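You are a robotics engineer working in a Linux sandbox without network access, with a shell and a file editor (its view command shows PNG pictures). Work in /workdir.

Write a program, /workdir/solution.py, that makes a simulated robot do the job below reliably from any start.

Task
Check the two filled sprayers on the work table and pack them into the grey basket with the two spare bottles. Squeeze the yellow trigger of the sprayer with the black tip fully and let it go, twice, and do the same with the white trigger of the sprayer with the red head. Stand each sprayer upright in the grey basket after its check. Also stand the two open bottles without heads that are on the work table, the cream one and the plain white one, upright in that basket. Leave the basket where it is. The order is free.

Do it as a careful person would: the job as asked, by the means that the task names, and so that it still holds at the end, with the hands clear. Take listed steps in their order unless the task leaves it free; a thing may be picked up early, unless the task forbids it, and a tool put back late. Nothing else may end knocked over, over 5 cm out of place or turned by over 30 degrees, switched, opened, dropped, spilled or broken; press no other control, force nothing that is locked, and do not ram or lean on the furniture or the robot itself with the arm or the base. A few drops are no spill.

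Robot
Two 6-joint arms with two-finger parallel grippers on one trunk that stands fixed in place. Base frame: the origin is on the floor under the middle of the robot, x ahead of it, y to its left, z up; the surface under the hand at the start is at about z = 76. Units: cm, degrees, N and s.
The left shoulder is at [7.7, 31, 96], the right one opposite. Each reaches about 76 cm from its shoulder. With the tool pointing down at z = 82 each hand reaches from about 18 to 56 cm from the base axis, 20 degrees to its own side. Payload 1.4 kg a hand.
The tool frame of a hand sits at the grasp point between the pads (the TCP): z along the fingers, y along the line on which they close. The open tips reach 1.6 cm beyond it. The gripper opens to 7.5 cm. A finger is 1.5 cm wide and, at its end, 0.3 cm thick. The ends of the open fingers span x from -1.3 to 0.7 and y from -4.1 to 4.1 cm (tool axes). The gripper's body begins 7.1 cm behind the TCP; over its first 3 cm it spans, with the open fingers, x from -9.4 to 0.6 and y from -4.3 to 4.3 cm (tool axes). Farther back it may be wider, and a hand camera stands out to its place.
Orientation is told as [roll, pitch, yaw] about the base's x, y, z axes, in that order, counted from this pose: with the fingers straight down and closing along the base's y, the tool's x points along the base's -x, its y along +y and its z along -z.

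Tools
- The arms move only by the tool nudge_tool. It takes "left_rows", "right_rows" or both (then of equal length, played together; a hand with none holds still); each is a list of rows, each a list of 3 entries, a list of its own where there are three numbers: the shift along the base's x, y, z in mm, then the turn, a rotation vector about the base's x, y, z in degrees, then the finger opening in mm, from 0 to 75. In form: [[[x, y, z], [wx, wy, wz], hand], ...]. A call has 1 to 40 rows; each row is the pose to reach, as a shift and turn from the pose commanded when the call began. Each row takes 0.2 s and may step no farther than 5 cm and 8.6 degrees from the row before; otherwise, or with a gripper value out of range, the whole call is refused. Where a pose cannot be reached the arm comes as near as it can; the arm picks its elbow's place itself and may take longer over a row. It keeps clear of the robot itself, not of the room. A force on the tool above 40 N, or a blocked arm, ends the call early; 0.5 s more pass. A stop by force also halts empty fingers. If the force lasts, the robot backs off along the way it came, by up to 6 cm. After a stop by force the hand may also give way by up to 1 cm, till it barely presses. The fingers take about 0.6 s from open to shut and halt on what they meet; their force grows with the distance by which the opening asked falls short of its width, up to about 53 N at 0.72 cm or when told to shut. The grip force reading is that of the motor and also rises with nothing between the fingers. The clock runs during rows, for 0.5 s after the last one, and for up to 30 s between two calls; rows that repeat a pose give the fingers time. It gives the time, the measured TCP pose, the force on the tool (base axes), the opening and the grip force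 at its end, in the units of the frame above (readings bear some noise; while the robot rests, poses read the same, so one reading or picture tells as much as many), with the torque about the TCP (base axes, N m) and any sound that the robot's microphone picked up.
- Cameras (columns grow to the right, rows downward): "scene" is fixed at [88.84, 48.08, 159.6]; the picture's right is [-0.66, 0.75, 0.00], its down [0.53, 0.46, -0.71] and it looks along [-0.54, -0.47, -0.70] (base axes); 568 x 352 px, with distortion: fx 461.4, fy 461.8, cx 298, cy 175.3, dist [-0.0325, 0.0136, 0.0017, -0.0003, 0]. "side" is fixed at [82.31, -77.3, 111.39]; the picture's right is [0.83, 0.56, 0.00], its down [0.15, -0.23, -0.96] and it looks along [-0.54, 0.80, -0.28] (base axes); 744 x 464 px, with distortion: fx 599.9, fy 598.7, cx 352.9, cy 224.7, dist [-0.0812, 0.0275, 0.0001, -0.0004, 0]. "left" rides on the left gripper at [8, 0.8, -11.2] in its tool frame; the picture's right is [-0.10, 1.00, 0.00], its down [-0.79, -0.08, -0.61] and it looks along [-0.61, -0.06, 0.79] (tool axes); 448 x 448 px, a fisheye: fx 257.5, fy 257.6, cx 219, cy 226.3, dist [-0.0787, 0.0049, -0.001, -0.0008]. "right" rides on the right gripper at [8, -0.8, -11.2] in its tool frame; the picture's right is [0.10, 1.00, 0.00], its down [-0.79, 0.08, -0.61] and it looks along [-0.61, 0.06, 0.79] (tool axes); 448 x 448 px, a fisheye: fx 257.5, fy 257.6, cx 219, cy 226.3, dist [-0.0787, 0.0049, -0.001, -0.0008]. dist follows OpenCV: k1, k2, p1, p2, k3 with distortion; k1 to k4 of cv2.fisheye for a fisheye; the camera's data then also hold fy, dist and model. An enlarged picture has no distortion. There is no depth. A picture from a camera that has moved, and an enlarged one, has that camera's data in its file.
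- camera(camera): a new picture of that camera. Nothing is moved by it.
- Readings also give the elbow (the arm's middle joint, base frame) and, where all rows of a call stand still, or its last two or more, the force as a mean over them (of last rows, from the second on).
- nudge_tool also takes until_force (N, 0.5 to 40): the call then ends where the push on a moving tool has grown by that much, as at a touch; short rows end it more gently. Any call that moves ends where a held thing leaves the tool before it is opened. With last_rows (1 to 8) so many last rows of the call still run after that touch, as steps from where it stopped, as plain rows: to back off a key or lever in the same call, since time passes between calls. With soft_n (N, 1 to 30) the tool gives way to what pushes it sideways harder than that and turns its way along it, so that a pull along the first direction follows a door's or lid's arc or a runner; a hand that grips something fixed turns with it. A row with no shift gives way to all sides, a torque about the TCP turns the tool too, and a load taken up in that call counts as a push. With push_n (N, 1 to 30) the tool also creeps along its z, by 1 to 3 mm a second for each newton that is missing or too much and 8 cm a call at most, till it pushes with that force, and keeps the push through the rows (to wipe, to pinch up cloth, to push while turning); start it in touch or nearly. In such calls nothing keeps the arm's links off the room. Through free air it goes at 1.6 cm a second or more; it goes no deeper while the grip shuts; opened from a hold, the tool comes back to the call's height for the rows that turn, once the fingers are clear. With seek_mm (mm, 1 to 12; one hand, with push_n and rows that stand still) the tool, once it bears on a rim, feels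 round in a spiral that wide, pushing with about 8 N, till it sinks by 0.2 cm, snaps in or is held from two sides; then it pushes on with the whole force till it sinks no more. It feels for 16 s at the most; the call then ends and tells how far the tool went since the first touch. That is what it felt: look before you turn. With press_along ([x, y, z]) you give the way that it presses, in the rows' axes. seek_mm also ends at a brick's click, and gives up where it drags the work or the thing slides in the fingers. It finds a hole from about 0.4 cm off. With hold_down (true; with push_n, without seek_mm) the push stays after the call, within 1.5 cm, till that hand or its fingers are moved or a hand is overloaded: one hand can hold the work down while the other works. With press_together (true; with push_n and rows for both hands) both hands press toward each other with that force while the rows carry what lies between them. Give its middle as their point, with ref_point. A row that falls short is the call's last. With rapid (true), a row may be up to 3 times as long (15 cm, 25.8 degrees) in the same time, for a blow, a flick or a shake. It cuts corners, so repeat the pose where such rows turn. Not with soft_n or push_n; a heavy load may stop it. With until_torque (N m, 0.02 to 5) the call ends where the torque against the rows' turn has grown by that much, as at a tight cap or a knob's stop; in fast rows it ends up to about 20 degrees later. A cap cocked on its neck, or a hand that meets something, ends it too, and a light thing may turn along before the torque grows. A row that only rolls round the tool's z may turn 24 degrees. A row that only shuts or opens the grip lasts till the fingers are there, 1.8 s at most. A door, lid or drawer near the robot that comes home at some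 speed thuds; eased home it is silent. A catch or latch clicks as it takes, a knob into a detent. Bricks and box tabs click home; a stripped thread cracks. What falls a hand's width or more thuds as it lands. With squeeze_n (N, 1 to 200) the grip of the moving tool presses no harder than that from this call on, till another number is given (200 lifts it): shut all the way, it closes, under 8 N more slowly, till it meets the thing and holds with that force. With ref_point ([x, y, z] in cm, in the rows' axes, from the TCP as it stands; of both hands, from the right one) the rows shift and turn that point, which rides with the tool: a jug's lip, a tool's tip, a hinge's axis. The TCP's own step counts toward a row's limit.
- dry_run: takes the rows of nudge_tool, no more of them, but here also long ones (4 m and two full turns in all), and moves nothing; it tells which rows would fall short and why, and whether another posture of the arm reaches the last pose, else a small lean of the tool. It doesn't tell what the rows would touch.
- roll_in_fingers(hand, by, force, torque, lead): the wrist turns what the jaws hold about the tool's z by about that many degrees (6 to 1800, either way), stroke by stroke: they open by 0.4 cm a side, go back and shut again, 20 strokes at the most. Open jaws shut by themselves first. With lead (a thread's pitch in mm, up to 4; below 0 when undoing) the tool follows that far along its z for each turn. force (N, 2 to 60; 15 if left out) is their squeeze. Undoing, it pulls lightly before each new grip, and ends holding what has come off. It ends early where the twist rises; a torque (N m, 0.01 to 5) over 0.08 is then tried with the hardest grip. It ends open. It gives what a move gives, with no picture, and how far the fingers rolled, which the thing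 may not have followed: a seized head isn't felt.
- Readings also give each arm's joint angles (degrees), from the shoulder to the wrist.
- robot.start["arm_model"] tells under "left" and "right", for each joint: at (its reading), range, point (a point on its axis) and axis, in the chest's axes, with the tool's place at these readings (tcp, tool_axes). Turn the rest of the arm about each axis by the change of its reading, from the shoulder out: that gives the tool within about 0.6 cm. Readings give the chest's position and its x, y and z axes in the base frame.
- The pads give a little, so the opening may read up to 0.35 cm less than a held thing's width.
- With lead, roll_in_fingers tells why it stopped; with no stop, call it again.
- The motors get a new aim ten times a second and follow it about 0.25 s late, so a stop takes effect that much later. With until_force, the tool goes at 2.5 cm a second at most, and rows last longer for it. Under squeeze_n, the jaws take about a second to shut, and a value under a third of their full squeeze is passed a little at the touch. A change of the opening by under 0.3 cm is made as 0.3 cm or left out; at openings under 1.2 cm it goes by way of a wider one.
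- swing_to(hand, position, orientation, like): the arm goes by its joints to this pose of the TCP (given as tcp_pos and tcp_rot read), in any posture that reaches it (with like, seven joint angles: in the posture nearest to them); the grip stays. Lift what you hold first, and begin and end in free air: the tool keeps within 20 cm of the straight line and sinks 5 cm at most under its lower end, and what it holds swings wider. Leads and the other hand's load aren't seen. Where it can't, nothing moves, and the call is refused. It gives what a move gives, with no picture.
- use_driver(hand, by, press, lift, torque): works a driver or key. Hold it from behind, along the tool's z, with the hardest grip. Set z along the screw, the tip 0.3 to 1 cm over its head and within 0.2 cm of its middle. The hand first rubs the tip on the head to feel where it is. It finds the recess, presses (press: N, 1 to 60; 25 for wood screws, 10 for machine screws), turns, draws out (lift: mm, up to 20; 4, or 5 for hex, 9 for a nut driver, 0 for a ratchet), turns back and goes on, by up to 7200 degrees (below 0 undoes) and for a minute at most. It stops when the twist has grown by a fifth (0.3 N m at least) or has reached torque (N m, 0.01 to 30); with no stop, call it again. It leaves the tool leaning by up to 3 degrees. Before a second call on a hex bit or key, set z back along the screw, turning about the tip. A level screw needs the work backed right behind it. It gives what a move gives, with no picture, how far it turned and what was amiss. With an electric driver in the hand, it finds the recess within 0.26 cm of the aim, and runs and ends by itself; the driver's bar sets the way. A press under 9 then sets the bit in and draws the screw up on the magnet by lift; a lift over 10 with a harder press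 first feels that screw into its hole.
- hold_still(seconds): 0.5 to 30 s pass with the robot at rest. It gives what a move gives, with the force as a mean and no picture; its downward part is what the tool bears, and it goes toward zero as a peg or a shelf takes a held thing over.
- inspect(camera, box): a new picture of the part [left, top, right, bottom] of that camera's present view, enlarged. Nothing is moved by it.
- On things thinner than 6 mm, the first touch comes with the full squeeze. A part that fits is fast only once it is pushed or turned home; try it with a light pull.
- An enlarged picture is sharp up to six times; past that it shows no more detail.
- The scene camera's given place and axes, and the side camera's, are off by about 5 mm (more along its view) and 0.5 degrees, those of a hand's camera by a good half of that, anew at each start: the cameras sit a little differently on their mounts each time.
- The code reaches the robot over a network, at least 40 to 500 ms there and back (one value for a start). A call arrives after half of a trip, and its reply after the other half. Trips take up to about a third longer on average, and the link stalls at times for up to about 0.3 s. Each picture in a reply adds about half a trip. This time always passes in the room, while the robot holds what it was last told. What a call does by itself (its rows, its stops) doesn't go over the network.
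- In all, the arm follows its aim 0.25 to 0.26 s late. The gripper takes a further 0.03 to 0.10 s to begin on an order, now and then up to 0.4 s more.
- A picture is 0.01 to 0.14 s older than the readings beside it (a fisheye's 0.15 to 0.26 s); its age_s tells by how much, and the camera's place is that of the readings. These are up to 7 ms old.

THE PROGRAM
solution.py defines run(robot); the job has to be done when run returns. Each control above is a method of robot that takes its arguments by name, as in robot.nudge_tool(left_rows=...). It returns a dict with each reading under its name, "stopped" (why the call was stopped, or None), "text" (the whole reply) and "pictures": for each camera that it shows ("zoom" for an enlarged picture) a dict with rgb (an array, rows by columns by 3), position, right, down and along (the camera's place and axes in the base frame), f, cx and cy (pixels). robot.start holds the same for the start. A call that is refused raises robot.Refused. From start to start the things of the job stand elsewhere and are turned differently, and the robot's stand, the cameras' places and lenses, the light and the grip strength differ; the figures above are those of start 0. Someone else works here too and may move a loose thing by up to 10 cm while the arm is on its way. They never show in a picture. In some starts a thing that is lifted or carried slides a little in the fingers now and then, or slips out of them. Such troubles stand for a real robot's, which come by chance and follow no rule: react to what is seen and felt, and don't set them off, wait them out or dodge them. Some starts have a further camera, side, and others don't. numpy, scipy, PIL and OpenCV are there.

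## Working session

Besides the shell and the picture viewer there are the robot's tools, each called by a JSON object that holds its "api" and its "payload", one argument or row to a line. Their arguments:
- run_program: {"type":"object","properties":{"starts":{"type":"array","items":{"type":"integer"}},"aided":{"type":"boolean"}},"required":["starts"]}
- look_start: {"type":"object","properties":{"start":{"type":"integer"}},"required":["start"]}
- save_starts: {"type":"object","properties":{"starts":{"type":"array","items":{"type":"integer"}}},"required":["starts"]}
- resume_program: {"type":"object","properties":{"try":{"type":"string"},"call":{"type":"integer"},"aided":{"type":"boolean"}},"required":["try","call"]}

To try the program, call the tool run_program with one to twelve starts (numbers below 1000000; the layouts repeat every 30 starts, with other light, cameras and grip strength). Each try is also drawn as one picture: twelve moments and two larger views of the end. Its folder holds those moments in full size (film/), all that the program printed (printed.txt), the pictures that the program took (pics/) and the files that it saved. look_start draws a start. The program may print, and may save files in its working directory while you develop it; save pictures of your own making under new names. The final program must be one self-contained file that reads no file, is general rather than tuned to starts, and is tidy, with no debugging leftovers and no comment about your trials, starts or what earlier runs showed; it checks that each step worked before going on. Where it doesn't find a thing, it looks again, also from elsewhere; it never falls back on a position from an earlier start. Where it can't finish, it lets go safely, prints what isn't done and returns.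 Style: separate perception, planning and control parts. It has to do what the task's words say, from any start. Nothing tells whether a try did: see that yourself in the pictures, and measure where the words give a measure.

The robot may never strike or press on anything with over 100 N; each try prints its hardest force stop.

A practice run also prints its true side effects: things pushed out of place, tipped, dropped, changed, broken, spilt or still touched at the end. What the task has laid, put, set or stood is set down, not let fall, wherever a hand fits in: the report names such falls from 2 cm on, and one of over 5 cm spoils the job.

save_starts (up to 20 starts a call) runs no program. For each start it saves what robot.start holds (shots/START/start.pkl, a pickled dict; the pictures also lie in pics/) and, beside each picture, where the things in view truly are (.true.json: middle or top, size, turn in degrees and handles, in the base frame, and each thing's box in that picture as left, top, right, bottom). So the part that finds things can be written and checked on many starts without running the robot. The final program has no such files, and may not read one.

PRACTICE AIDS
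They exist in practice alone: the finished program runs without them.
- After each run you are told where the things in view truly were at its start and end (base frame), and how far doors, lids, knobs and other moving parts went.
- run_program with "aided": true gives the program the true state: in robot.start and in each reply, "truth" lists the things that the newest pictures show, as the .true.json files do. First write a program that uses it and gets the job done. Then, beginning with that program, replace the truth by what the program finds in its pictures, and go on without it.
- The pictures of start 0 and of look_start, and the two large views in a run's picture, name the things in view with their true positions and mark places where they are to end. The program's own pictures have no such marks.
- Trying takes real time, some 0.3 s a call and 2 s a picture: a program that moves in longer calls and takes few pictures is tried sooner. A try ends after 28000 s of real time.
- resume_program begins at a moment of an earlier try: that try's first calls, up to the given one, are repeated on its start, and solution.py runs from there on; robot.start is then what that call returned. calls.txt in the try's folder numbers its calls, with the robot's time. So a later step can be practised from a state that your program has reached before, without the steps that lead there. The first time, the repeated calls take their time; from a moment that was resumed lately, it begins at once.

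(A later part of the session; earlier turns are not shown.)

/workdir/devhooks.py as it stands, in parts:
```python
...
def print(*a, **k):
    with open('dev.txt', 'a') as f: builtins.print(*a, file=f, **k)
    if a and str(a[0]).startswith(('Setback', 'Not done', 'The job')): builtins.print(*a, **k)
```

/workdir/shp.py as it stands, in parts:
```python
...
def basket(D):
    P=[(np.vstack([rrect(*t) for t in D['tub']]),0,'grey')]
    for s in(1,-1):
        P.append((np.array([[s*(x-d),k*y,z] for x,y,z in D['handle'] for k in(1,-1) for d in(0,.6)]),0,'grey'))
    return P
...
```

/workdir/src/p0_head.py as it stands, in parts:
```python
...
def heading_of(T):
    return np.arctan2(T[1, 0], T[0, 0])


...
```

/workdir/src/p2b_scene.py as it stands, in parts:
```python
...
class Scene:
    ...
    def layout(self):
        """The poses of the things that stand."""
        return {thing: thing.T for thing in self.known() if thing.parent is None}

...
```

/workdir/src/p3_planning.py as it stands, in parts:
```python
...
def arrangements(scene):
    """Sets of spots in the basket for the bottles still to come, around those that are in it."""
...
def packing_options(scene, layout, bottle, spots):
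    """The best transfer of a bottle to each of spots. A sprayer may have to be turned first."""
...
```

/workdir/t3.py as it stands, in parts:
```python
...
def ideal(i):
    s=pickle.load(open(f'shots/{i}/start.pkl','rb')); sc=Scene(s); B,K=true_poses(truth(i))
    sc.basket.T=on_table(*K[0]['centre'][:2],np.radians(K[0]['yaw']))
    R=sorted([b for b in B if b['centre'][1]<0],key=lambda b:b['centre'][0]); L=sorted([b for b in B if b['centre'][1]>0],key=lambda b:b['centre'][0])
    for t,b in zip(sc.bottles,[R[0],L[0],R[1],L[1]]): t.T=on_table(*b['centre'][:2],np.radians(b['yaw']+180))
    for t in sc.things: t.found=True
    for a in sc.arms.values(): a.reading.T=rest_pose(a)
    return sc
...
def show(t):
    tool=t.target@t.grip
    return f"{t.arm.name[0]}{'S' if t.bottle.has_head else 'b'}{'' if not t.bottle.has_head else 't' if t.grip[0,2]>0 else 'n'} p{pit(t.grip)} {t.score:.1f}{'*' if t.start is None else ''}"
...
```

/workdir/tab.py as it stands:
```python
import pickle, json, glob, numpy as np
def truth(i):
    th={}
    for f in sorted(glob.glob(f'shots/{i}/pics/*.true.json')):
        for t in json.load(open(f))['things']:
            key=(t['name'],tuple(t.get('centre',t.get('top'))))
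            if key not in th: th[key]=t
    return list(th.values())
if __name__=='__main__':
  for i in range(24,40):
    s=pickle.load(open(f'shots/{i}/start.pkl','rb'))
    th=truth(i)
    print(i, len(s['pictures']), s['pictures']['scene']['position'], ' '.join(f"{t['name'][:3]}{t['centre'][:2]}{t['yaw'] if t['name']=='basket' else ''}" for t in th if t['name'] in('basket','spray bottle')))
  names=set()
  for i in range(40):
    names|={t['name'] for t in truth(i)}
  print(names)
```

```bash
cd /workdir && cat src/p2b_scene.py devhooks.py; cat sm.py lg.sh replay.py t3.py
```

```text
def quality(pictures, thing):
    """How well the pictures bear out a thing's pose, head and all, and how much of it they see."""
    fit, seen = match(pictures, thing, slack=0.35)
    if thing.has_head:
        head_fit, head_seen = match(pictures, thing, thing.parts[2:], slack=0.3)
        if head_seen > 0.3:
            fit = min(fit, head_fit + 0.1)
    return fit, seen


def agreement(picture, things):
    """How well a picture bears out all the things in it."""
    fits, seen = np.array([match([picture], thing) for thing in things]).reshape(-1, 2).T
    return fits @ seen / max(seen.sum(), 0.6)


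def trigger_angle(picture, sprayer):
    angles = np.arange(-4, TRIGGER_TRAVEL + 5, 2)
    fits = [match([picture], sprayer, trigger_parts(sprayer.trim, angle), slack=0.15) for angle in angles]
    return angles[np.argmax([fit * seen for fit, seen in fits])]


class Scene:
    """What is known about the things, the hands and the cameras."""

    def __init__(self, start):
        self.basket = Basket()
        self.sprayers = [Sprayer("sprayer with the red head", RED, GREY, RED),
                         Sprayer("sprayer with the black tip", GREY, YELLOW, DARK)]
        self.bottles = self.sprayers + [Bottle("first open bottle"), Bottle("second open bottle")]
        self.things = [self.basket] + self.bottles
        self.arms = {name: Arm(name) for name in HANDS}
        self.note(start)
        self.cameras = {name: Camera(data, self.arms[name].hand if name in HANDS else None)
                        for name, data in start["pictures"].items()}
        for name, arm in self.arms.items():
            fit_camera_mount(Picture(self.cameras[name], start["pictures"][name]["rgb"]), arm.width)
            self.cameras[name].wood = None

    def note(self, reply):
        for name, arm in self.arms.items():
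            axes = Rotation.from_euler("xyz", reply[name + "_tcp_rot"], degrees=True).as_matrix()
            arm.move_to(pose(axes @ TOOL_DOWN, reply[name + "_tcp_pos"]))
            arm.width = reply[name + "_grip_width"]

    def known(self):
        return [thing for thing in self.things if thing.found]

    def layout(self):
        """The poses of the things that stand."""
        return {thing: thing.T for thing in self.known() if thing.parent is None}

    def other(self, arm):
        return next(other for other in self.arms.values() if other is not arm)

    def packed(self):
        return [bottle for bottle in self.bottles if self.basket.found and bottle in self.layout()
                and self.basket.holds(bottle.position())]

    def develop(self, shots):
        """Pictures from what the cameras returned, by camera name."""
        for name, arm in self.arms.items():
            if name in shots:
                arm.move_to(camera_pose(shots[name]) @ inverse(self.cameras[name].nominal))
        pictures = [Picture(self.cameras[name], data["rgb"]) for name, data in shots.items()]
        self.sketch(pictures)
        return pictures

    def sketch(self, pictures):
        for picture in pictures:
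            picture.sketches = {}
            for arm in self.arms.values():
                if picture.camera.hand is arm.hand:
                    picture.sketch(arm, [transform(arm.tool(), piece)
                                         for piece in gripper_pieces(arm.width)])
                else:
                    picture.sketch(arm, balls=arm.balls())
            for thing in self.known():
                picture.sketch(thing, [transform(thing.world(), piece) for piece in thing.pieces()])

    def detect(self, pictures, thing, area=WORK_AREA, least=0.4):
        """Search an area for thing, and adopt the best pose if it fits at least that well."""
        if thing is self.basket:
            T = search_basket(pictures, thing)
        else:
            others = [other for other in self.layout() if other is not thing]
            T = search_bottle(pictures, thing, others, *area)
        if T is None:
            return False
        before, thing.T = thing.T, T
        fit_outlines(pictures, [thing], {thing: table_spread(0.5, 5)}, (4, 3))
        fit, seen = quality(pictures, thing)
        print("   detect", thing.name, np.round(thing.position(), 1), round(fit, 2), round(seen, 2))  # DEV
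        if fit < least or seen < 0.35:
            thing.T = before
            return False
        thing.found = True
        self.sketch(pictures)
        return True

    def review(self, pictures):
        """Search anew for standing things that don't look as expected. True if one was moved."""
        moved = False
        for thing, T in self.layout().items():
            fit, seen = quality(pictures, thing)
            print(f" {fit:.2f}/{seen:.1f}", end="")  # DEV
            if seen > 0.3 and fit < 0.55:
                area = (T[:2, 3] - 13, T[:2, 3] + 13)
                if self.detect(pictures, thing, area, max(0.4, fit + 0.1)):
                    moved = True
                elif fit < 0.1 and seen > 0.8:
                    thing.found = False
        print()  # DEV
        return moved

    def hand_views(self, pictures):
        return [(arm, picture) for arm in self.arms.values() for picture in pictures
                if picture.camera.hand is arm.hand]

    def learn(self, pictures):
        for arm, picture in self.hand_views(pictures):
            print(f"   agree {arm.name[0]} {agreement(picture, self.layout()):.2f} step", np.round(arm.hand.step_from(arm.errors(arm.reading.T[None])[0]) * [1, 1, 1, 57, 57, 57], 1))  # DEV
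            if agreement(picture, self.layout()) > 0.4:
                arm.learn()
            arm.move_to(arm.reading.T)

    def survey(self, pictures):
        """Find what is missing, and bring all cameras into line with each other."""
        fixed = [picture for picture in pictures if picture.camera.hand is None]
        self.review(fixed)
        expected = {camera: camera.nominal for camera in self.cameras.values() if camera.hand is None}
        expected.update({arm.hand: arm.hand.T for arm in self.arms.values()})
        for views in (fixed, pictures):
            for thing in self.things:
                if not thing.found:
                    self.detect(views, thing)
            for arm, picture in self.hand_views(pictures):
                if self.known() and agreement(picture, self.known()) < 0.45:
                    aim_hand(picture, self.known(), 9)
            self.align(pictures, (12, 8, 5, 3), expected)
            self.review(pictures)
        self.align(pictures, (5, 3, 2, 2), expected)
        self.learn(pictures)

    def align(self, pictures, reaches, expected):
        spreads = {thing: table_spread(1.0, 8) for thing in self.layout()}
        spreads.update({picture.camera: spread(0.4, 0.4) for picture in pictures
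                        if picture.camera.hand is None})
        spreads.update({arm.hand: arm.doubt() for arm, _ in self.hand_views(pictures)})
        self.sketch(pictures)
        fit_outlines(pictures, self.known(), spreads, reaches, expected)
        self.sketch(pictures)

    def refine(self, pictures, touched):
        """Fit the hands, what they hold and the standing things to new pictures."""
        loose = {arm.load: spread((0.5, 0.15, 0.7), (2, 5, 3)) for arm in self.arms.values() if arm.load}
        for arm, _ in self.hand_views(pictures):
            arm.move_to(arm.reading.T)
            loose[arm.hand] = arm.doubt()
        expected = {frame: frame.T for frame in loose}
        for frame, sigma in loose.items():
            shake(frame, sigma, pictures, self.known())
            self.sketch(pictures)
        standing = {thing: table_spread(0.7 if thing is touched else 0.15, 3 if thing.has_head else 0.5)
                    for thing in self.layout()}
        fit_outlines(pictures, self.known(), {**standing, **loose}, (9, 6, 4, 3, 3), expected)
        self.sketch(pictures)

    def update(self, pictures, touched=None):
        """Take in new pictures; things may have been moved since the last ones."""
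        self.review([picture for picture in pictures if picture.camera.hand is None])
        self.refine(pictures, touched)
        if self.review(pictures):
            self.refine(pictures, touched)
        self.learn(pictures)


import pickle, time
DEV = dict(n=0, log=[], calls=0)
def dev_state(sc):
    return dict(things=[(t.T.copy(), next((n for n, a in sc.arms.items() if t.parent is a.hand), None), t.found, getattr(t, 'packed', 0), t.pivot.copy(), getattr(t, 'angle', 0)) for t in sc.things],
                arms={n: (a.reading.T.copy(), a.hand.T.copy(), a.width, list(a.sightings), a.offsets, a.covariance, a.remainder) for n, a in sc.arms.items()},
                cams={n: (c.T.copy(), c.wood, 0) for n, c in sc.cameras.items()})
def dev_log(driver, shots, focus=None):
    if not DEV['n']:
        pickle.dump(dict(driver.robot.start), open('start.pkl', 'wb'))
    pickle.dump(dict(state=dev_state(driver.scene), shots=shots, truth=driver.truth, focus=getattr(driver, 'focus', None)), open(f"look{DEV['n'] + 1:03d}.pkl", 'wb'))
def dev_draw(driver, pictures):
    sc = driver.scene
    DEV['n'] += 1
    ims = []
    for p in pictures:
        k = 1.5 if p.camera.fisheye else 672 / p.rgb.shape[0]
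        im = cv2.resize(np.ascontiguousarray(p.rgb[..., ::-1]), None, fx=k, fy=k, interpolation=cv2.INTER_CUBIC)
        for t in sc.known():
            o = Outline(t.parts, t.world(), p.camera, 0.5)
            if len(o.points):
                for u in p.camera.project(o.points):
                    cv2.circle(im, tuple(np.round((u + .5) * k - .5).astype(int).tolist()), 1, (0, 255, 0), -1)
        ims.append(im[:672])
    cv2.imwrite(f"look{DEV['n']:03d}.jpg", np.hstack(ims), [1, 80])
    out = []
    for t in driver.truth or []:
        if t['name'].endswith('trigger') and t['now'] > 0.5: out.append(f"{t['name'][:3]}-trig {t['now']}")
    for th in sc.known():
        c = [t for t in driver.truth or [] if t['name'] == ('basket' if th is sc.basket else 'spray bottle')]
        if not c: continue
        mid = transform(th.world(), (0, 0, 5.3 if th is sc.basket else 7.7))
        b = min(c, key=lambda t: np.linalg.norm(mid - t['centre']))
        e = mid - b['centre']
        if (np.linalg.norm(e) > 0.55 or th.parent or b['tilt'] > 1) and np.linalg.norm(e) < 5: out.append(f"{th.name[-8:]}{np.round(e, 1).tolist()}" + (f" tilt {tilt_of(th.world()):.0f}/{b['tilt']}" if b['tilt'] or th.parent else ''))
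    print(f"  look{DEV['n']:03d} c{DEV['calls']}", ' '.join(out))
import builtins
def print(*a, **k):
    with open('dev.txt', 'a') as f: builtins.print(*a, file=f, **k)
    if a and str(a[0]).startswith(('Setback', 'Not done', 'The job')): builtins.print(*a, **k)
# condensed log: plan steps, setbacks and outliers only
import sys,re,glob
import numpy as np
for d in sys.argv[1:]:
    print('==',d); line=''
    for l in open(d+'/dev.txt'):
        l=l.rstrip(); t=l.strip()
        if l.startswith(('PICK','CHECK')):
            if line: print(line)
            w=l.replace('sprayer with the ','').replace(' open bottle','').replace(' head','').replace(' tip','').split()
            line=' '.join(w[:4])+(f' p{180-int(w[5])}'+('n' if '1.5' in l.split('[')[1] else '') if l[0]=='P' else '')
        elif l.startswith(('Setback','Not done','The job','LOOK','RAISE')):
            if line: print(line)
            line=''; print(l[:200])
        elif t.startswith('gripped'): line+=' g'+t.split()[1]
        elif t.startswith('squeezed'): line+=' sq'+'/'.join(t.split()[1:])
        elif t.startswith('released') and float(t.split()[2])>2: line+=' rel'+t.split()[2]
        elif t.startswith('!!') and 'click' not in t: line+=' '+t[:90]
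        elif t.startswith('settle'):
            v=[float(x.rstrip('r')) for x in t.split('sag')[0].split()[1:]]
            if len(v)==7 and v[-1]>0.3: line+=f' unsettled{v[-1]}'
        elif t.startswith('agree'):
            v=np.array(t.split('[')[1].rstrip(']').split(),float)
            if line and (np.linalg.norm(v[:3])>0.9 or np.linalg.norm(v[3:])>2): line+=f' JUMP{np.linalg.norm(v[:3]):.1f}/{np.linalg.norm(v[3:]):.1f}({t.split()[2]})'
        elif t.startswith('look'):
            for m in re.finditer(r'(\S+ ?\S*)\[([^\]]*)\](?: tilt (\d+)/(\d+))?',t.split(' ',2)[2] if t.count(' ')>1 else ''):
                e=np.linalg.norm(np.array(m[2].split(','),float))
                if e>0.95 or m[3] and (abs(int(m[3])-int(m[4]))>3 or int(m[4])>6): line+=f' {t[4:7]}:{m[1].split()[-1]} e{e:.1f}'+(f' t{m[3]}/{m[4]}' if m[3] else '')
    if line: print(line)
#!/bin/bash
cut -c1-${2:-170} runs/$1/dev.txt | grep -v "^ [-0-9]" | grep -v "^$" | grep -v "^  look[0-9]* c[0-9]* *$"
# replays the looks of a run through the present perception (readings from the pictures)
from dev import *
import builtins
def replay(run,upto=999,verbose=False,save=()):
    global print
    s=pickle.load(open(f'{run}/start.pkl','rb')); sc=Scene(s); out=[]
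    for f in sorted(glob.glob(run+'/look*.pkl'))[:upto]:
        n=int(f[-7:-4]); L=pickle.load(open(f,'rb')); st=L['state']
        for k,(r,h,w,*m) in st['arms'].items(): sc.arms[k].move_to(r); sc.arms[k].width=w
        for t,(T,par,found,packed,pivot,angle) in zip(sc.things,st['things']):
            if par and t.parent is None: a=sc.arms[par]; t.T=a.tool()@T; a.take(t)
            if not par and t.parent is not None: next(a for a in sc.arms.values() if a.load is t).leave(T[2,3])
            if t.has_head: t.show_trigger(angle)
        lines=[]; print=lambda *a,**k: lines.append(' '.join(map(str,a)))
        pics=sc.develop(L['shots'])
        (sc.survey if 'left' in L['shots'] and 'right' in L['shots'] else sc.update)(pics)
        foc=L['focus']; q=quality(pics[:1],sc.things[foc]) if foc else (0,0)
        builtins.print(n,*[l.strip() for l in lines if 'agree' in l or ('detect' in l and verbose)],f'q {q[0]:.2f}',errors(sc,L['truth']) if len(pics)>2 else '')
        if n in save: cv2.imwrite(f'v/r{n}.png',draw(pics[0].rgb,pics[0].camera,sc,1.5))
    return sc
if __name__=='__main__':
    import dev
    src=open('dev.py').read()
    exec(src)
    replay(sys.argv[1])
from dev import *
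from tab import truth
def ideal(i):
    s=pickle.load(open(f'shots/{i}/start.pkl','rb')); sc=Scene(s); B,K=true_poses(truth(i))
    sc.basket.T=on_table(*K[0]['centre'][:2],np.radians(K[0]['yaw']))
    R=sorted([b for b in B if b['centre'][1]<0],key=lambda b:b['centre'][0]); L=sorted([b for b in B if b['centre'][1]>0],key=lambda b:b['centre'][0])
    for t,b in zip(sc.bottles,[R[0],L[0],R[1],L[1]]): t.T=on_table(*b['centre'][:2],np.radians(b['yaw']+180))
    for t in sc.things: t.found=True
    for a in sc.arms.values(): a.reading.T=rest_pose(a)
    return sc
def pit(g): return round(np.degrees(np.arccos(-g[2,2])))
def show(t):
    tool=t.target@t.grip
    return f"{t.arm.name[0]}{'S' if t.bottle.has_head else 'b'}{'' if not t.bottle.has_head else 't' if t.grip[0,2]>0 else 'n'} p{pit(t.grip)} {t.score:.1f}{'*' if t.start is None else ''}"
def way(sc,t,lift):
    if t.start is None: return ''
    sp=Space(sc,t.arm,sc.layout(),t.bottle); load=load_balls(t.bottle,inverse(t.grip)); a=raised(t.start,HOVER)@t.grip
    t0=time.time(); p=route(sp,a,raised(t.target,lift)@t.grip,load)
    if p is None: return ' NOROUTE'
    p=np.array([a]+list(p)); T=between(p[:-1],p[1:],np.linspace(0,1,30)).reshape(-1,4,4)
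    return f'[{len(p)-1} {sp.margins(T,carried(T,load)).min():.1f}]'
if __name__=='__main__':
  for i in range(int(sys.argv[1]),int(sys.argv[2])):
    sc=ideal(i); t0=time.time(); out=[]
    for s in sc.sprayers:
        score,arm,g=plan_squeeze(sc,s); out.append(f'{s.T[0,3]:.0f},{s.T[1,3]:.0f} {score:.1f}p{pit(g)}')
        if score<1.0:
            t=plan_turn(sc,s,lambda space,P:squeeze_options(space,P).max(1)); out.append('(turn '+show(t)+way(sc,t,HOVER)+f' {np.degrees(wrap(heading_of(t.target)-heading_of(s.T))):.0f} +{t.target[0,3]-s.T[0,3]:.0f})'); s.T=t.target
    plan=plan_packing(sc,sc.bottles); o=[]
    for t in plan: o.append(show(t)+way(sc,t,OVER_RIM)); t.bottle.T=t.target
    print(i,' '.join(out),f'| B{sc.basket.T[0,3]:.0f} |',', '.join(o),f'{time.time()-t0:.0f}s',flush=True)
```

View /workdir/v/a.png

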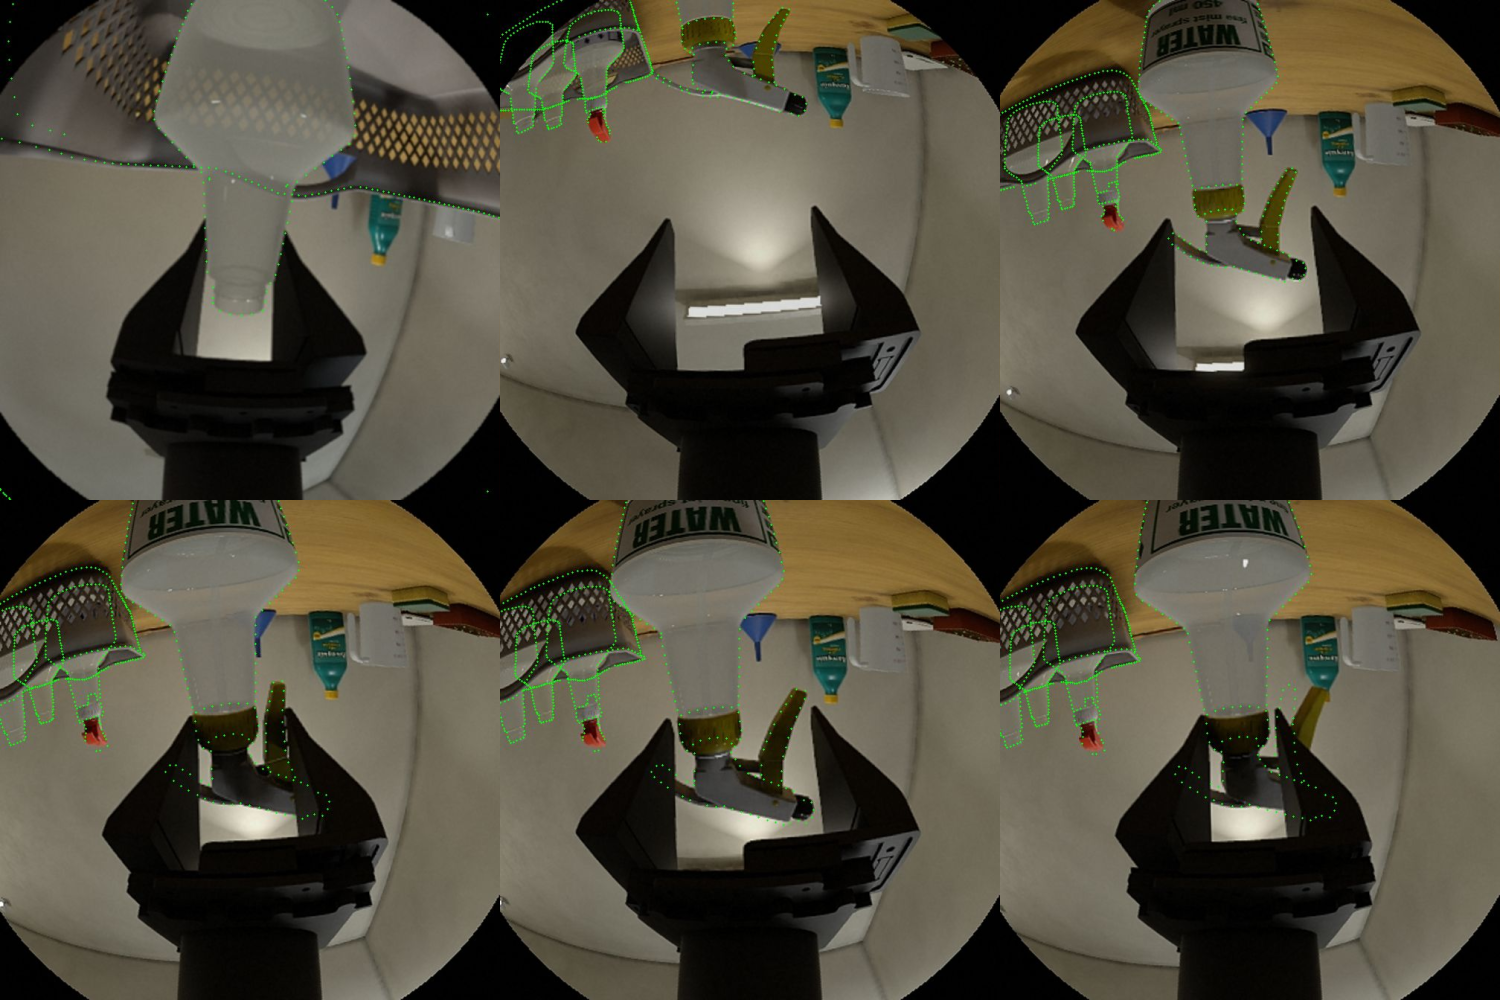

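```bash
cd /workdir && ./lg.sh 014_start21 130 | sed -n 1,150p; cat dev.py
```

```text
   detect grey basket [61.8  8.5 76. ] 0.54 2.0
   detect sprayer with the red head [ 42.1 -22.   76. ] 0.72 2.0
   detect sprayer with the black tip [42.  31.5 76. ] 0.75 1.65
   detect first open bottle [ 67.8 -21.3  76. ] 0.82 1.78
   detect second open bottle [64.8 40.4 76. ] 0.77 1.27
   agree l 0.77 step [ 0.2  0.1  0.6 -2.1  2.6 -0.5]
   agree r 0.71 step [ 0.  -0.5  0.1  1.2 -1.1 -3. ]
PICK second open bottle left 1.7 pitch 125 [ 0.   0.  12.8]
   agree l 0.66 step [-0.2 -0.6  0.1  0.5  0.7 -0.7]
   agree l 0.70 step [ 0.1  0.1 -0.1 -0.5 -0.2 -0.5]
   settle 5.41 0.52 0.37 0.35 0.37 0.37 0.35 sag [0.1 0.1 0.1]
   agree l 0.71 step [ 0.  -0.   0.  -0.1 -0.1 -0. ]
   gripped 3.32 17.8
   settle 1.53r 0.05 sag [0.3 0.1 1.7]
   agree l 0.29 step [ 0.2  0.  -0.2 -0.5  0.1 -0. ]
  look005 c28 n bottle[0.5, -0.3, -0.1] tilt 0/1
   load 3.32 [-0.18  0.02 13.04] 124 z 78.09 q [0.77 0.87]
   agree l 0.79 step [ 0.1  0.4 -0.3 -0.7  0.6  0.3]
  look006 c33 n bottle[0.1, -0.1, -0.1] tilt 1/1
   load 3.32 [-3.000e-02  1.000e-02  1.303e+01] 125 z 87.89 q [0.61 0.87]
PLACE [-3.   4.7  0.3]
   settle 0.58 0.12 sag [ 0.2 -0.2 -0.1]
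   settle 0.49 0.12 sag [-0.  -0.  -0.5]
   lower 0.89 -> -0.06 [-0.1  0.1 -0.8]
   lower -0.06 -> -0.13 [-0.4  0.3 -1.6]
   agree l 0.44 step [-0.1 -0.2 -0.1 -0.3 -0.1  0.5]
  look007 c41 n bottle[0.1, -0.1, -0.1] tilt 0/0
   load 3.32 [-0.08  0.02 13.03] 123 z 76.31 q [0.6  0.86]
   agree l 0.46 step [ 0.2 -0.2  0.1 -0.4  0.2 -0. ]
PICK first open bottle right 1.7 pitch 125 [ 0.   0.  12.8]
   agree r 0.76 step [ 0.1  0.4  0.1 -0.3  0.   0.3]
   agree r 0.75 step [-0.1 -0.  -0.2  0.3  0.3 -0.5]
   settle 5.05 0.42 0.20 sag [-0.2  0.3 -0.7]
   agree r 0.72 step [-0.  -0.  -0.1  0.1 -0.2  0.1]
   gripped 3.32 16.8
   settle 1.93r 0.21 sag [0.2 0.2 1.4]
   agree r 0.28 step [ 0.1  0.2 -0.2  0.9  0.  -0. ]
  look012 c64 n bottle[0.4, -0.2, -0.0] tilt 0/0
   load 3.32 [-0.19 -0.03 13.04] 125 z 77.86 q [0.82 0.87]
   agree r 0.73 step [ 0.1 -0.1 -0.2  0.9  0.6  0.2]
  look013 c69 n bottle[0.1, -0.1, -0.1] tilt 0/1
   load 3.32 [-0.17 -0.04 13.05] 125 z 88.26 q [0.55 0.87]
PLACE [8.9 4.7 0.3]
   settle 0.67 0.07 sag [-0.   0.3 -0.6]
   settle 0.13 sag [-0.   0.2 -0.6]
   lower 0.98 -> -0.13 [-0.   0.1 -0.8]
   lower -0.13 -> -0.16 [-0.3 -0.2 -1.6]
   agree r 0.55 step [-0.2  0.1 -0.   0.1 -0.2 -0.6]
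  look014 c76 n bottle[0.2, -0.1, -0.1] tilt 1/0
   load 3.32 [-0.17 -0.02 13.03] 123 z 76.31 q [0.59 0.69]
   agree r 0.57 step [ 0.2 -0.1  0.2 -0.3 -0.5  0.1]
CHECK sprayer with the red head right 1.9
   agree r 0.51 step [-0.2  0.2 -0.1  0.2 -0.3 -0.3]
   agree r 0.56 step [ 0.   0.1 -0.  -0.  -0.1  0.2]
   settle 2.21 0.90 0.20 0.19 0.19 0.03 sag [-0.1  0.1 -0.1]
   agree r 0.55 step [-0.  -0.1  0.   0.   0.1  0. ]
   settle 1.77r 0.61 0.30 0.24 0.22 0.15 0.15 sag [ 0.1  0.1 -0. ]
   agree r 0.53 step [-0.   0.  -0.1 -0.  -0.1 -0.1]
   settle 0.08r 0.13 sag [0.1 0.2 0.1]
   !! ['heard: click']
   agree r 0.52 step [ 0.  -0.  -0.   0.2 -0.2 -0.1]
  look020 c106 red-trig 20.0
   squeezed 4.75 20.0
   agree r 0.53 step [-0.  -0.1 -0.1 -0.1  0.2  0.1]
   released 7.5 0.0
   settle 0.40 0.13 sag [ 0.1  0.5 -0. ]
   !! ['heard: click']
   agree r 0.53 step [-0.  -0.  -0.   0.4 -0.   0.1]
  look022 c111 red-trig 20.0
   squeezed 4.75 20.0
   agree r 0.51 step [ 0.  -0.  -0.1 -0.4 -0.  -0.2]
   released 7.48 0.0
   settle 0.17r 0.10 sag [ 0.2  0.5 -0. ]
PICK sprayer with the red head left 1.5 pitch 115 [ 0.8  0.  18.4]
   agree l 0.77 step [ 0.1  0.4  0.  -0.5  0.3 -0.1]
   agree l 0.65 step [ 0.2  0.1 -0.1  0.1  0.3 -0.3]
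   settle 5.06 0.13 sag [-0.1 -0.3  0. ]
   agree l 0.62 step [ 0.1  0.1 -0.   0.   0.3 -0.1]
   gripped 1.85 41.6
   settle 2.05r 1.78r 0.91 0.22 sag [-0.1 -0.7  4.6]
   agree l 0.00 step [ 0.3 -0.1  0.1  0.1  0.   0. ]
  look027 c134 red head[0.3, -0.2, 0.2] tilt 1/1
   load 1.85 [ 0.92  0.06 18.61] 115 z 78.07 q [0.63 0.62]
   agree l 0.51 step [0.1 0.  0.  0.1 0.3 0.1]
  look028 c139 red head[0.1, -0.2, -0.1] tilt 3/3
   load 1.83 [ 0.88  0.02 18.59] 115 z 87.35 q [0.61 0.61]
PLACE [ 3.  -4.7  0.3]
   settle 0.75r 0.32 0.41 0.28 sag [ 0.8 -0.1  3.9]
   settle 0.70 0.10 sag [ 1.1 -0.3  3.4]
   lower 0.92 -> 0.05 [ 1.  -0.2  2.9]
   lower 0.05 -> 0.01 [ 0.7 -0.2  2.1]
   agree l 0.57 step [-0.  -0.2 -0.1  0.2 -0.7  0.6]
  look029 c149 red head[0.2, -0.1, -0.0] tilt 2/1
   load 1.83 [ 0.84  0.03 18.58] 115 z 76.39 q [0.57 0.62]
   agree l 0.65 step [ 0.4  0.2 -0.1  0.3 -0.7 -0.4]
CHECK sprayer with the black tip left 2.0
   agree l 0.56 step [-0.3 -0.3  0.2  0.1  0.  -0.1]
   agree l 0.42 step [ 0.1  0.  -0.1 -0.2 -0.1 -0.2]
   settle 2.27 0.81 0.28 0.27 0.16 0.09 sag [-0.3  0.1  0.3]
   agree l 0.42 step [-0.   0.   0.1 -0.   0.   0.1]
   settle 1.74 0.69 0.37 0.17 0.08 sag [-0.2  0.1  0.3]
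   agree l 0.41 step [-0.   0.   0.   0.  -0.1  0.1]
  look034 c173 red head[-2.6, 1.5, -0.3]
   settle 0.24r 0.10 sag [-0.2  0.   0.4]
   agree l 0.40 step [ 0.  -0.  -0.1  0.   0.   0. ]
  look035 c175 red head[-2.6, 1.5, -0.3]
   settle 0.09 sag [-0.2  0.   0.4]
   !! ['heard: click']
   agree l 0.42 step [ 0.  -0.1  0.1 -0.1 -0.3  0.3]
  look036 c178 bla-trig 20.0 red head[-2.7, 1.4, -0.3]
   squeezed 4.77 20.0
   agree l 0.41 step [-0.   0.1 -0.   0.5  0.2 -0.2]
  look037 c180 red head[-2.6, 1.5, -0.3]
   released 7.48 0.0
   settle 0.26r 0.11 sag [-0.3 -0.2  0.3]
   agree l 0.35 step [-0.   0.  -0.  -0.2  0.   0. ]
  look038 c183 red head[-2.7, 1.4, -0.3]
   squeezed 3.59 4.0
   agree l 0.34 step [ 0.2 -0.2  0.1 -0.  -0.7  0.4]
  look039 c185 red head[-2.7, 1.4, -0.3] lack tip[0.5, -0.3, -0.3] tilt 0/5
   released 7.48 -4.0
Setback: the trigger of the sprayer with the black tip did not go all the way in.
   agree l 0.68 step [-0.1  0.1  0.  -0.1 -0.2 -0. ]
   agree r 0.60 step [ 0.1 -0.   0.1 -0.1 -0.   0.1]
CHECK sprayer with the black tip left 2.0
   agree l 0.64 step [-0.  -0.2 -0.   0.1  0.3  0. ]
   agree l 0.45 step [ 0.1 -0.1 -0.1 -0.2 -0.2 -0.3]
   settle 2.14 0.73 0.22 0.21 0.22 0.04 sag [-0.3 -0.1  0.2]
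   agree l 0.41 step [-0.   0.1  0.  -0.1 -0.1  0. ]
   settle 1.73 0.55 0.10 sag [-0.1 -0.1  0.6]
   agree l 0.39 step [-0.  -0.  -0.  -0.  -0.   0.1]
   settle 0.18r 0.24 sag [-0.3 -0.1  0.6]
   !! ['heard: click']
   agree l 0.41 step [ 0.  -0.  -0.  -0.1 -0.1 -0. ]
  look045 c211 bla-trig 20.0
   squeezed 4.75 20.0
   agree l 0.42 step [-0.  -0.1 -0.1  0.3 -0.2  0.3]
  look046 c213 red head[-2.4, 1.3, -0.3]
   released 7.5 0.0
   settle 0.67r 0.24 sag [-0.5 -0.1  0.4]
PICK sprayer with the black tip left 1.4 pitch 170 [ 0.8  0.  18.4]
   agree l 0.81 step [ 0.1 -0.1 -0.2  0.4  0.3 -0.1]
   agree l 0.78 step [ 0.2 -0.   0.   0.1 -0.3  0.3]
   settle 5.11 0.37 0.24 sag [-0.5 -0.2  0.2]
   agree l 0.85 step [-0.   0.  -0.  -0.  -0.1 -0. ]
   gripped 1.85 40.3
   settle 0.99 0.07 sag [-0.2 -0.1  1.1]
   agree l 0.09 step [ 0.  -0.   0.1  0.3  0.1 -0.1]
  look050 c232 lack tip[-0.1, -0.3, -0.1] tilt 1/1
   load 1.85 [ 0.75  0.02 18.2 ] 169 z 78.24 q [0.65 0.87]
import pickle,sys,time,glob
for f in sorted(glob.glob('/workdir/src/p*.py'),key=lambda f:f.replace('_','0')): exec(compile(open(f).read(),f,'exec'))
np.set_printoptions(precision=2,suppress=True,linewidth=170)
def draw(pic_rgb,camera,scene,k=2):
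    im=cv2.resize(pic_rgb[...,::-1],None,fx=k,fy=k,interpolation=cv2.INTER_CUBIC)
    for t in scene.known():
        o=Outline(t.parts,t.world(),camera,0.5)
        for u in camera.project(o.points):
            cv2.circle(im,tuple(np.round((u+.5)*k-.5).astype(int).tolist()),1,(0,255,0),-1)
    return im
def true_poses(truth):
    B=[t for t in truth if t['name']=='spray bottle' and t['centre'][2]>70]; K=[t for t in truth if t['name']=='basket']
    return B,K
def errors(scene,truth):
    B,K=true_poses(truth); out=[]
    for t in scene.things:
        if not t.found: out.append('MISSING'); continue
        p=t.position(); c=K if t is scene.basket else B
        if not c: out.append('?'); continue
        b=min(c,key=lambda b:np.hypot(*(p[:2]-b['centre'][:2])))
        e=p[:2]-b['centre'][:2]; a=np.degrees(heading_of(t.world()))-b['yaw']
        out.append(f'{e[0]:.1f},{e[1]:.1f}'+(f',{(a+90)%180-90:.0f}°' if t is scene.basket else f',{a%360-180:.0f}°' if t.has_head else ''))
    return ' | '.join(out)
def restore(run,n):
    s=pickle.load(open(f'{run}/start.pkl','rb')); L=pickle.load(open(f'{run}/look{n:03d}.pkl','rb')); st=L['state']
    sc=Scene(s)
    for k,(r,h,w,*m) in st['arms'].items():
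        a=sc.arms[k]; a.reading.T,a.hand.T,a.width=r,h,w
        if m: a.sightings,a.offsets,a.covariance,a.remainder=m
    for k,(T,w,aimed) in st['cams'].items(): c=sc.cameras[k]; c.T,c.wood,c.aimed=T,w,aimed
    for t,(T,par,found,packed,pivot,angle) in zip(sc.things,st['things']):
        t.T,t.found,t.packed,t.pivot=T,found,packed,pivot
        if par: t.parent=sc.arms[par].hand; sc.arms[par].load=t
        if angle: t.show_trigger(angle)
    return sc,L
def sheet(ims,cols,path,size=None):
    if size: ims=[cv2.resize(i,size,interpolation=cv2.INTER_AREA) for i in ims]
    ims=list(ims)+[ims[0]*0]*(-len(ims)%cols)
    cv2.imwrite(path,np.vstack([np.hstack(ims[i:i+cols]) for i in range(0,len(ims),cols)]))
```

```bash
cd /workdir && python3 t3.py 0 30
```

```text
0 37,-32 1.8p68 37,22 1.7p68 | B57 | lb p45 1.8[2 2.8], rb p55 1.7[2 2.7], lSt p75 1.4[2 1.5], rSt p55 1.6[2 2.9] 3s
1 37,-22 1.7p68 37,32 1.8p68 | B42 | lb p45 1.8[2 2.7], rb p35 1.7[3 2.8], lSt p55 1.6[3 1.8], lSt p25 1.6[2 2.6] 4s
2 32,-22 0.0p68 (turn rSn p40 1.5[1 2.5] 0 +3) 32,32 -1.4p68 (turn lSt p25 1.5[1 3.8] -15 +3) | B35 | rb p45 1.8[2 2.6], lSt p40 1.7[3 2.9], lb p35 1.9[2 2.7], lSt p50 1.6[5 2.2] 4s
3 37,-27 1.8p68 37,27 1.8p68 | B55 | rb p35 1.8[3 1.7], lb p55 1.7[2 2.4], lSt p65 1.5[3 1.9], rSt p65 1.5[2 2.7] 3s
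4 32,-27 -1.9p68 (turn rSt p10 1.4[1 3.5] 30 +0) 32,27 -1.9p68 (turn lSt p10 1.4[1 3.6] -15 +3) | B46 | lb p35 1.8[2 2.6], rSt p45 1.7[2 2.6], rb p35 1.9[2 2.6], lSt p35 1.6[2 3.5] 4s
5 32,-32 -1.4p68 (turn rSt p25 1.5[1 3.8] 30 +0) 32,22 0.1p68 (turn lSn p40 1.5[1 4.8] 0 +3) | B44 | lb p35 1.9[2 2.5], rSt p40 1.8[2 2.7], rb p35 2.0[2 2.7], rSt p50 1.6[2 2.0] 4s
6 32,-27 -1.9p68 (turn rSt p10 1.4[1 3.6] 15 +3) 32,27 -1.9p68 (turn lSt p10 1.4[1 3.6] -15 +3) | B51 | lb p45 1.8[2 2.2], rb p45 1.8[2 3.1], lSt p35 1.6[2 2.4], rSt p35 1.6[2 3.6] 3s
7 37,-32 1.8p68 37,22 1.7p68 | B52 | rb p35 1.7[2 2.2], rSt p60 1.6[2 2.7], lb p45 1.8[2 2.8], rSt p25 1.6[3 2.7] 3s
8 37,-27 1.8p68 37,27 1.8p68 | B43 | lb p45 1.8[3 3.2], rb p25 1.8[2 2.7], lSt p65 1.5[5 1.4], rSt p65 1.5[2 2.8] 3s
9 32,-32 -1.4p68 (turn rSt p25 1.5[1 2.7] 15 +3) 32,22 0.0p68 (turn lSn p40 1.5[1 4.4] 0 +3) | B38 | lb p35 1.9[2 2.8], rSt p40 1.7[2 2.7], rb p35 2.0[2 3.0], rSt p50 1.6[3 2.2] 4s
10 32,-32 -1.4p68 (turn rSt p25 1.5[1 3.8] 15 +3) 32,22 0.0p68 (turn lSn p40 1.5[1 4.4] 0 +3) | B44 | rb p35 1.9[2 2.5], lb p35 1.8[2 2.6], rSt p40 1.7[2 3.0], rSt p50 1.6[3 2.2] 3s
11 37,-27 1.8p68 37,27 1.8p68 | B52 | lb p45 1.8[3 2.6], rb p45 1.7[2 1.7], lSt p65 1.5[2 2.6], rSt p65 1.5[3 2.8] 3s
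12 42,-27 2.0p72 42,27 2.0p72 | B57 | rb p35 1.7[2 2.6], lb p55 1.7[2 2.2], rSt p75 1.4[3 2.8], lSt p75 1.4[2 2.4] 3s
13 42,-27 2.0p72 42,27 2.0p72 | B54 | rb p65 1.7[3 3.0], lb p45 1.8[2 2.9], rSt p75 1.4[2 2.8], lSt p70 1.0[2 1.4] 3s
14 37,-27 1.8p68 37,27 1.8p68 | B58 | rb p65 1.6[2 2.4], lSt p65 1.5[2 2.8], rSt p65 1.5[2 2.8], lb p35 1.8[2 2.5] 3s
15 37,-22 1.7p68 37,32 1.8p68 | B51 | lb p45 1.8[3 2.9], lSt p55 1.6[2 2.0], rb p35 1.9[3 2.5], rSt p75 1.4[2 1.9] 3s
16 37,-22 1.7p68 37,32 1.8p68 | B57 | rb p45 1.7[2 2.4], lb p55 1.7[2 3.5], lSt p55 1.6[3 2.6], rSt p75 1.4[2 1.9] 3s
17 37,-27 1.8p68 37,27 1.8p68 | B42 | lb p35 1.8[2 3.0], rb p35 1.8[2 2.8], rSt p65 1.5[2 2.8], lSt p65 1.5[2 2.6] 4s
18 37,-27 1.8p68 37,27 1.8p68 | B52 | lb p55 1.7[2 2.4], rb p45 1.7[2 3.1], lSt p65 1.5[3 2.8], rSt p65 1.5[3 2.4] 3s
19 32,-27 -1.9p68 (turn rSt p10 1.4[1 3.6] 15 +3) 32,27 -1.9p68 (turn lSt p10 1.4[1 3.6] -15 +3) | B52 | rb p45 1.8[3 2.1], rSt p60 1.6[2 2.8], rSt p35 1.6[2 2.6], lb p35 1.9[2 3.3] 3s
20 37,-27 1.8p68 37,27 1.8p68 | B55 | lb p65 1.6[2 2.9], rSt p65 1.5[2 2.8], lSt p65 1.5[2 1.9], rb p35 1.9[2 2.8] 3s
21 42,-22 1.9p72 42,32 2.0p72 | B62 | lb p65 1.5[2 3.0], rb p55 1.7[2 2.8], lSt p75 1.2[3 1.3], lSt p50 0.7* 2s
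22 32,-22 0.0p68 (turn rSn p40 1.5[1 4.4] 0 +3) 32,32 -1.4p68 (turn lSt p25 1.5[1 3.8] -15 +3) | B40 | lb p35 1.8[2 2.9], rb p35 1.8[2 2.5], lSt p40 1.7[2 3.0], lSt p50 1.6[2 2.2] 4s
23 37,-27 1.8p68 37,27 1.8p68 | B47 | lb p45 1.8[3 1.8], rb p35 1.8[2 2.8], rSt p65 1.5[3 1.7], lSt p65 1.5[2 2.6] 3s
24 42,-27 2.0p72 42,27 2.0p72 | B48 | rb p45 1.7[2 2.7], lb p35 1.7[3 2.6], rSt p75 1.4[3 2.4], lSt p70 1.0[3 1.4] 3s
25 32,-27 -1.9p68 (turn rSt p10 1.4[1 3.6] 15 +3) 32,27 -1.9p68 (turn lSt p10 1.4[1 3.6] -15 +3) | B40 | rb p35 1.9[2 2.8], lb p25 1.8[2 3.1], rSt p35 1.6[2 2.7], lSt p35 1.6[2 3.2] 4s
26 37,-27 1.8p68 37,27 1.8p68 | B54 | rb p35 1.8[2 2.9], lb p45 1.8[2 3.1], rSt p65 1.5[4 2.7], lSt p65 1.5[2 2.8] 3s
27 37,-32 1.8p68 37,22 1.7p68 | B45 | lb p45 1.8[2 2.1], rb p35 1.8[2 3.1], rSt p55 1.6[2 2.7], rSt p25 1.6[2 2.5] 3s
28 32,-27 -1.9p68 (turn rSt p10 1.4[1 3.3] 15 +3) 32,27 -1.9p68 (turn lSt p10 1.4[1 3.6] -15 +3) | B35 | lb p35 1.8[2 2.4], rSt p35 1.6[4 2.4], rb p35 2.0[2 2.7], lSt p35 1.6[2 2.9] 4s
29 32,-27 -1.9p68 (turn rSt p10 1.4[1 3.6] 15 +3) 32,27 -1.9p68 (turn lSt p10 1.4[1 3.6] -15 +3) | B47 | lb p45 1.8[3 2.9], rb p35 1.9[2 2.9], lSt p35 1.6[2 3.0], rSt p35 1.6[2 3.0] 3s
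```

```bash
cd /workdir && ./lg.sh 014_start21 130 | sed -n 151,260p | grep -v "agree\|settle"; ls runs/014_start21 | head -30; cat runs/014_start21/printed.txt | tail -20
```

```text
  look051 c236 lack tip[0.0, -0.4, 0.1] tilt 0/0
   load 1.85 [ 0.77 -0.   18.19] 170 z 78.25 q [0.63 0.87]
   lower 0.99 -> 0.05 [-0.2 -0.4  0.7]
   lower 0.05 -> 0.0 [-0.1 -0.4 -0.1]
  look052 c242 lack tip[0.0, -0.5, -0.1] tilt 0/0
   load 1.85 [ 0.77  0.03 18.17] 169 z 76.02 q [0.67 0.87]
PICK sprayer with the black tip left -0.2 pitch 110 [ 0.8  0.  18.4]
   gripped 1.83 40.2
  look057 c264 lack tip[0.1, -0.4, 0.0] tilt 0/0
   load 1.83 [5.300e-01 1.000e-02 1.811e+01] 109 z 78.22 q [0.51 0.62]
Setback: the sprayer with the black tip cannot be brought into the basket.
  look058 c269 lack tip[0.1, -0.4, 0.0] tilt 1/1
   load 1.83 [ 0.53  0.02 18.11] 109 z 78.54 q [0.51 0.63]
   lower 1.25 -> 0.02 [-0.1  0.2  1.2]
   lower 0.02 -> -0.05 [-0.3  0.2  0.5]
  look059 c276 lack tip[0.1, -0.4, -0.1] tilt 0/0
   load 1.83 [ 0.53  0.02 18.11] 109 z 75.95 q [0.5  0.63]
PICK sprayer with the black tip left -0.2 pitch 110 [ 0.8  0.  18.4]
   gripped 1.83 40.0
  look065 c304 lack tip[0.0, -0.3, 0.1] tilt 0/0
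   load 1.83 [6.500e-01 1.000e-02 1.834e+01] 109 z 78.28 q [0.59 0.61]
Setback: the sprayer with the black tip cannot be brought into the basket.
  look066 c309 lack tip[0.0, -0.3, -0.0] tilt 0/0
   load 1.83 [6.500e-01 1.000e-02 1.834e+01] 110 z 78.49 q [0.58 0.61]
   lower 1.2 -> 0.01 [-0.2  0.3  1.1]
   lower 0.01 -> -0.05 [-0.4  0.2  0.3]
  look067 c316 lack tip[-0.0, -0.3, -0.1] tilt 1/1
   load 1.8 [6.300e-01 1.000e-02 1.833e+01] 109 z 75.96 q [0.58 0.61]
PICK sprayer with the black tip left -0.2 pitch 110 [ 0.8  0.  18.4]
   gripped 1.8 40.3
  look073 c343 lack tip[0.1, -0.3, 0.0] tilt 1/1
   load 1.8 [ 6.400e-01 -1.000e-02  1.832e+01] 109 z 78.35 q [0.58 0.61]
Setback: the sprayer with the black tip cannot be brought into the basket.
  look074 c348 lack tip[0.1, -0.4, 0.0] tilt 0/0
   load 1.8 [ 0.62 -0.   18.32] 109 z 78.33 q [0.61 0.61]
   lower 1.27 -> 0.08 [-0.4  0.1  1.2]
   lower 0.08 -> 0.01 [-0.4  0.1  0.5]
  look075 c355 lack tip[0.1, -0.4, -0.1] tilt 1/1
   load 1.8 [ 0.6   0.   18.33] 109 z 76.0 q [0.58 0.61]
PICK sprayer with the black tip left -0.2 pitch 110 [ 0.8  0.  18.4]
   gripped 1.83 40.7
  look081 c382 lack tip[0.1, -0.3, 0.0] tilt 0/0
   load 1.83 [ 0.65  0.   18.22] 110 z 78.32 q [0.58 0.61]
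Setback: the sprayer with the black tip cannot be brought into the basket.
  look082 c387 lack tip[0.1, -0.3, 0.1] tilt 0/0
   load 1.83 [ 0.66  0.   18.23] 110 z 78.45 q [0.58 0.61]
   lower 1.03 -> 0.07 [-0.3  0.1  0.9]
   lower 0.07 -> 0.01 [-0.3  0.1  0.2]
  look083 c394 lack tip[0.0, -0.3, -0.1] tilt 0/0
   load 1.83 [ 0.65  0.   18.23] 110 z 75.99 q [0.6  0.61]
PICK sprayer with the black tip left -0.2 pitch 110 [ 0.8  0.  18.4]
   gripped 1.85 41.6
calls.txt
dev.txt
film
film.png
look001.jpg
look001.pkl
look002.jpg
look002.pkl
look003.jpg
look003.pkl
look004.jpg
look004.pkl
look005.jpg
look005.pkl
look006.jpg
look006.pkl
look007.jpg
look007.pkl
look008.jpg
look008.pkl
look009.jpg
look009.pkl
look010.jpg
look010.pkl
look011.jpg
look011.pkl
look012.jpg
look012.pkl
look013.jpg
look013.pkl
Setback: the trigger of the sprayer with the black tip did not go all the way in.
Setback: the sprayer with the black tip cannot be brought into the basket.
Setback: the sprayer with the black tip cannot be brought into the basket.
Setback: the sprayer with the black tip cannot be brought into the basket.
Setback: the sprayer with the black tip cannot be brought into the basket.
Setback: the sprayer with the black tip cannot be brought into the basket.
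Not done: the sprayer with the black tip is not in the basket.
```

```bash
cd /workdir && cat > t4.py <<'E'
from t3 import *
sc=ideal(int(sys.argv[1]))
print(sc.basket.T[:2,3], np.degrees(heading_of(sc.basket.T)), [b.T[:2,3] for b in sc.bottles])
for spots in arrangements(sc):
    print(np.round(spots[:,:2],0).tolist())
    for b in sc.bottles:
        print('  ',b.name[-10:],[show(t) if t else None for t in packing_options(sc,sc.layout(),b,spots)])
E
python3 t4.py 21; python3 t4.py 13; python3 t4.py 24
```

```text
[61.9  9. ] 167.0 [array([ 42., -22.]), array([42., 32.]), array([ 67.8, -21.5]), array([64.8, 41. ])]
[[72.0, 12.0], [64.0, 4.0], [60.0, 14.0], [52.0, 6.0]]
   e red head ['lSt p75 1.2', 'lSt p65 1.5', 'lSt p65 1.5', 'lSt p65 1.5']
    black tip ['lSt p75 0.6*', 'lSt p65 0.6*', 'lSt p50 0.7*', 'lSt p40 0.7*']
   pen bottle ['rb p65 -7.8', 'rb p65 1.3', 'rb p65 -0.4', 'rb p55 1.7']
   pen bottle ['lb p65 0.9', 'lb p65 1.5', 'lb p45 1.7', 'lb p45 1.7']
[[70.0, 2.0], [66.0, 13.0], [58.0, 5.0], [54.0, 16.0]]
   e red head ['lSt p75 0.4', 'lSt p65 1.5', 'lSt p65 1.5', 'lSt p65 1.5']
    black tip ['lSt p75 0.4*', 'lSt p60 0.6*', 'lSt p50 0.7*', 'lSt p40 0.7*']
   pen bottle ['rb p65 -1.8', 'rb p65 -4.0', 'rb p55 1.7', 'rb p65 0.4']
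   pen bottle ['lb p65 0.1', 'lb p55 1.7', 'lb p45 1.7', 'lb p45 1.7']
[53.7 -0.4] 23.000000000000004 [array([ 42., -27.]), array([42., 27.]), array([ 53.8, -39.9]), array([66.1, 29.5])]
[[47.0, -8.0], [49.0, 3.0], [58.0, -4.0], [60.0, 7.0]]
   e red head ['lSt p70 1.0', 'lSt p70 1.0', 'lSt p70 1.0', 'lSt p70 1.0']
    black tip ['rSt p75 1.4', 'rSt p75 1.4', 'rSt p75 1.4', 'rSt p75 1.4']
   pen bottle ['rb p45 1.9', 'rb p45 1.8', 'rb p55 1.8', 'rb p65 1.6']
   pen bottle ['lb p45 1.8', 'lb p45 1.8', 'lb p55 1.7', 'lb p55 1.7']
[[44.0, 0.0], [53.0, -6.0], [55.0, 5.0], [64.0, -1.0]]
   e red head ['lSt p70 1.0', 'lSt p70 1.0', 'lSt p70 1.0', 'lSt p70 1.0']
    black tip ['rSt p75 1.4', 'rSt p75 1.4', 'rSt p75 1.4', 'rSt p75 1.4']
   pen bottle ['rb p45 1.9', 'rb p35 1.9', 'rb p55 1.7', 'rb p65 1.7']
   pen bottle ['lb p45 1.8', 'lb p55 1.7', 'lb p45 1.8', 'lb p65 1.6']
[48.  -0.3] 84.0 [array([ 42., -27.]), array([42., 27.]), array([ 60.1, -24.7]), array([61.3, 33.3])]
[[52.0, -10.0], [43.0, -3.0], [53.0, 2.0], [44.0, 9.0]]
   e red head ['lSt p70 1.0', 'lSt p70 1.0', 'lSt p70 1.0', 'lSt p70 1.0']
    black tip ['rSt p75 1.4', 'rSt p75 1.4', 'rSt p75 1.4', 'rSt p75 1.4']
   pen bottle ['rb p35 1.7', 'rb p35 1.7', 'rb p45 1.7', 'rb p45 1.7']
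   pen bottle ['lb p55 1.7', 'lb p35 1.7', 'lb p45 1.7', 'lb p35 1.7']
[[42.0, -9.0], [52.0, -4.0], [44.0, 3.0], [54.0, 8.0]]
   e red head ['lSt p70 1.0', 'lSt p70 1.0', 'lSt p70 1.0', 'lSt p70 1.0']
    black tip ['rSt p75 1.4', 'rSt p75 1.4', 'rSt p75 1.4', 'rSt p75 1.4']
   pen bottle ['rb p35 1.7', 'rb p45 1.7', 'rb p35 1.7', 'rb p55 1.6']
   pen bottle ['lb p35 1.7', 'lb p45 1.7', 'lb p35 1.7', 'lb p35 1.7']
```

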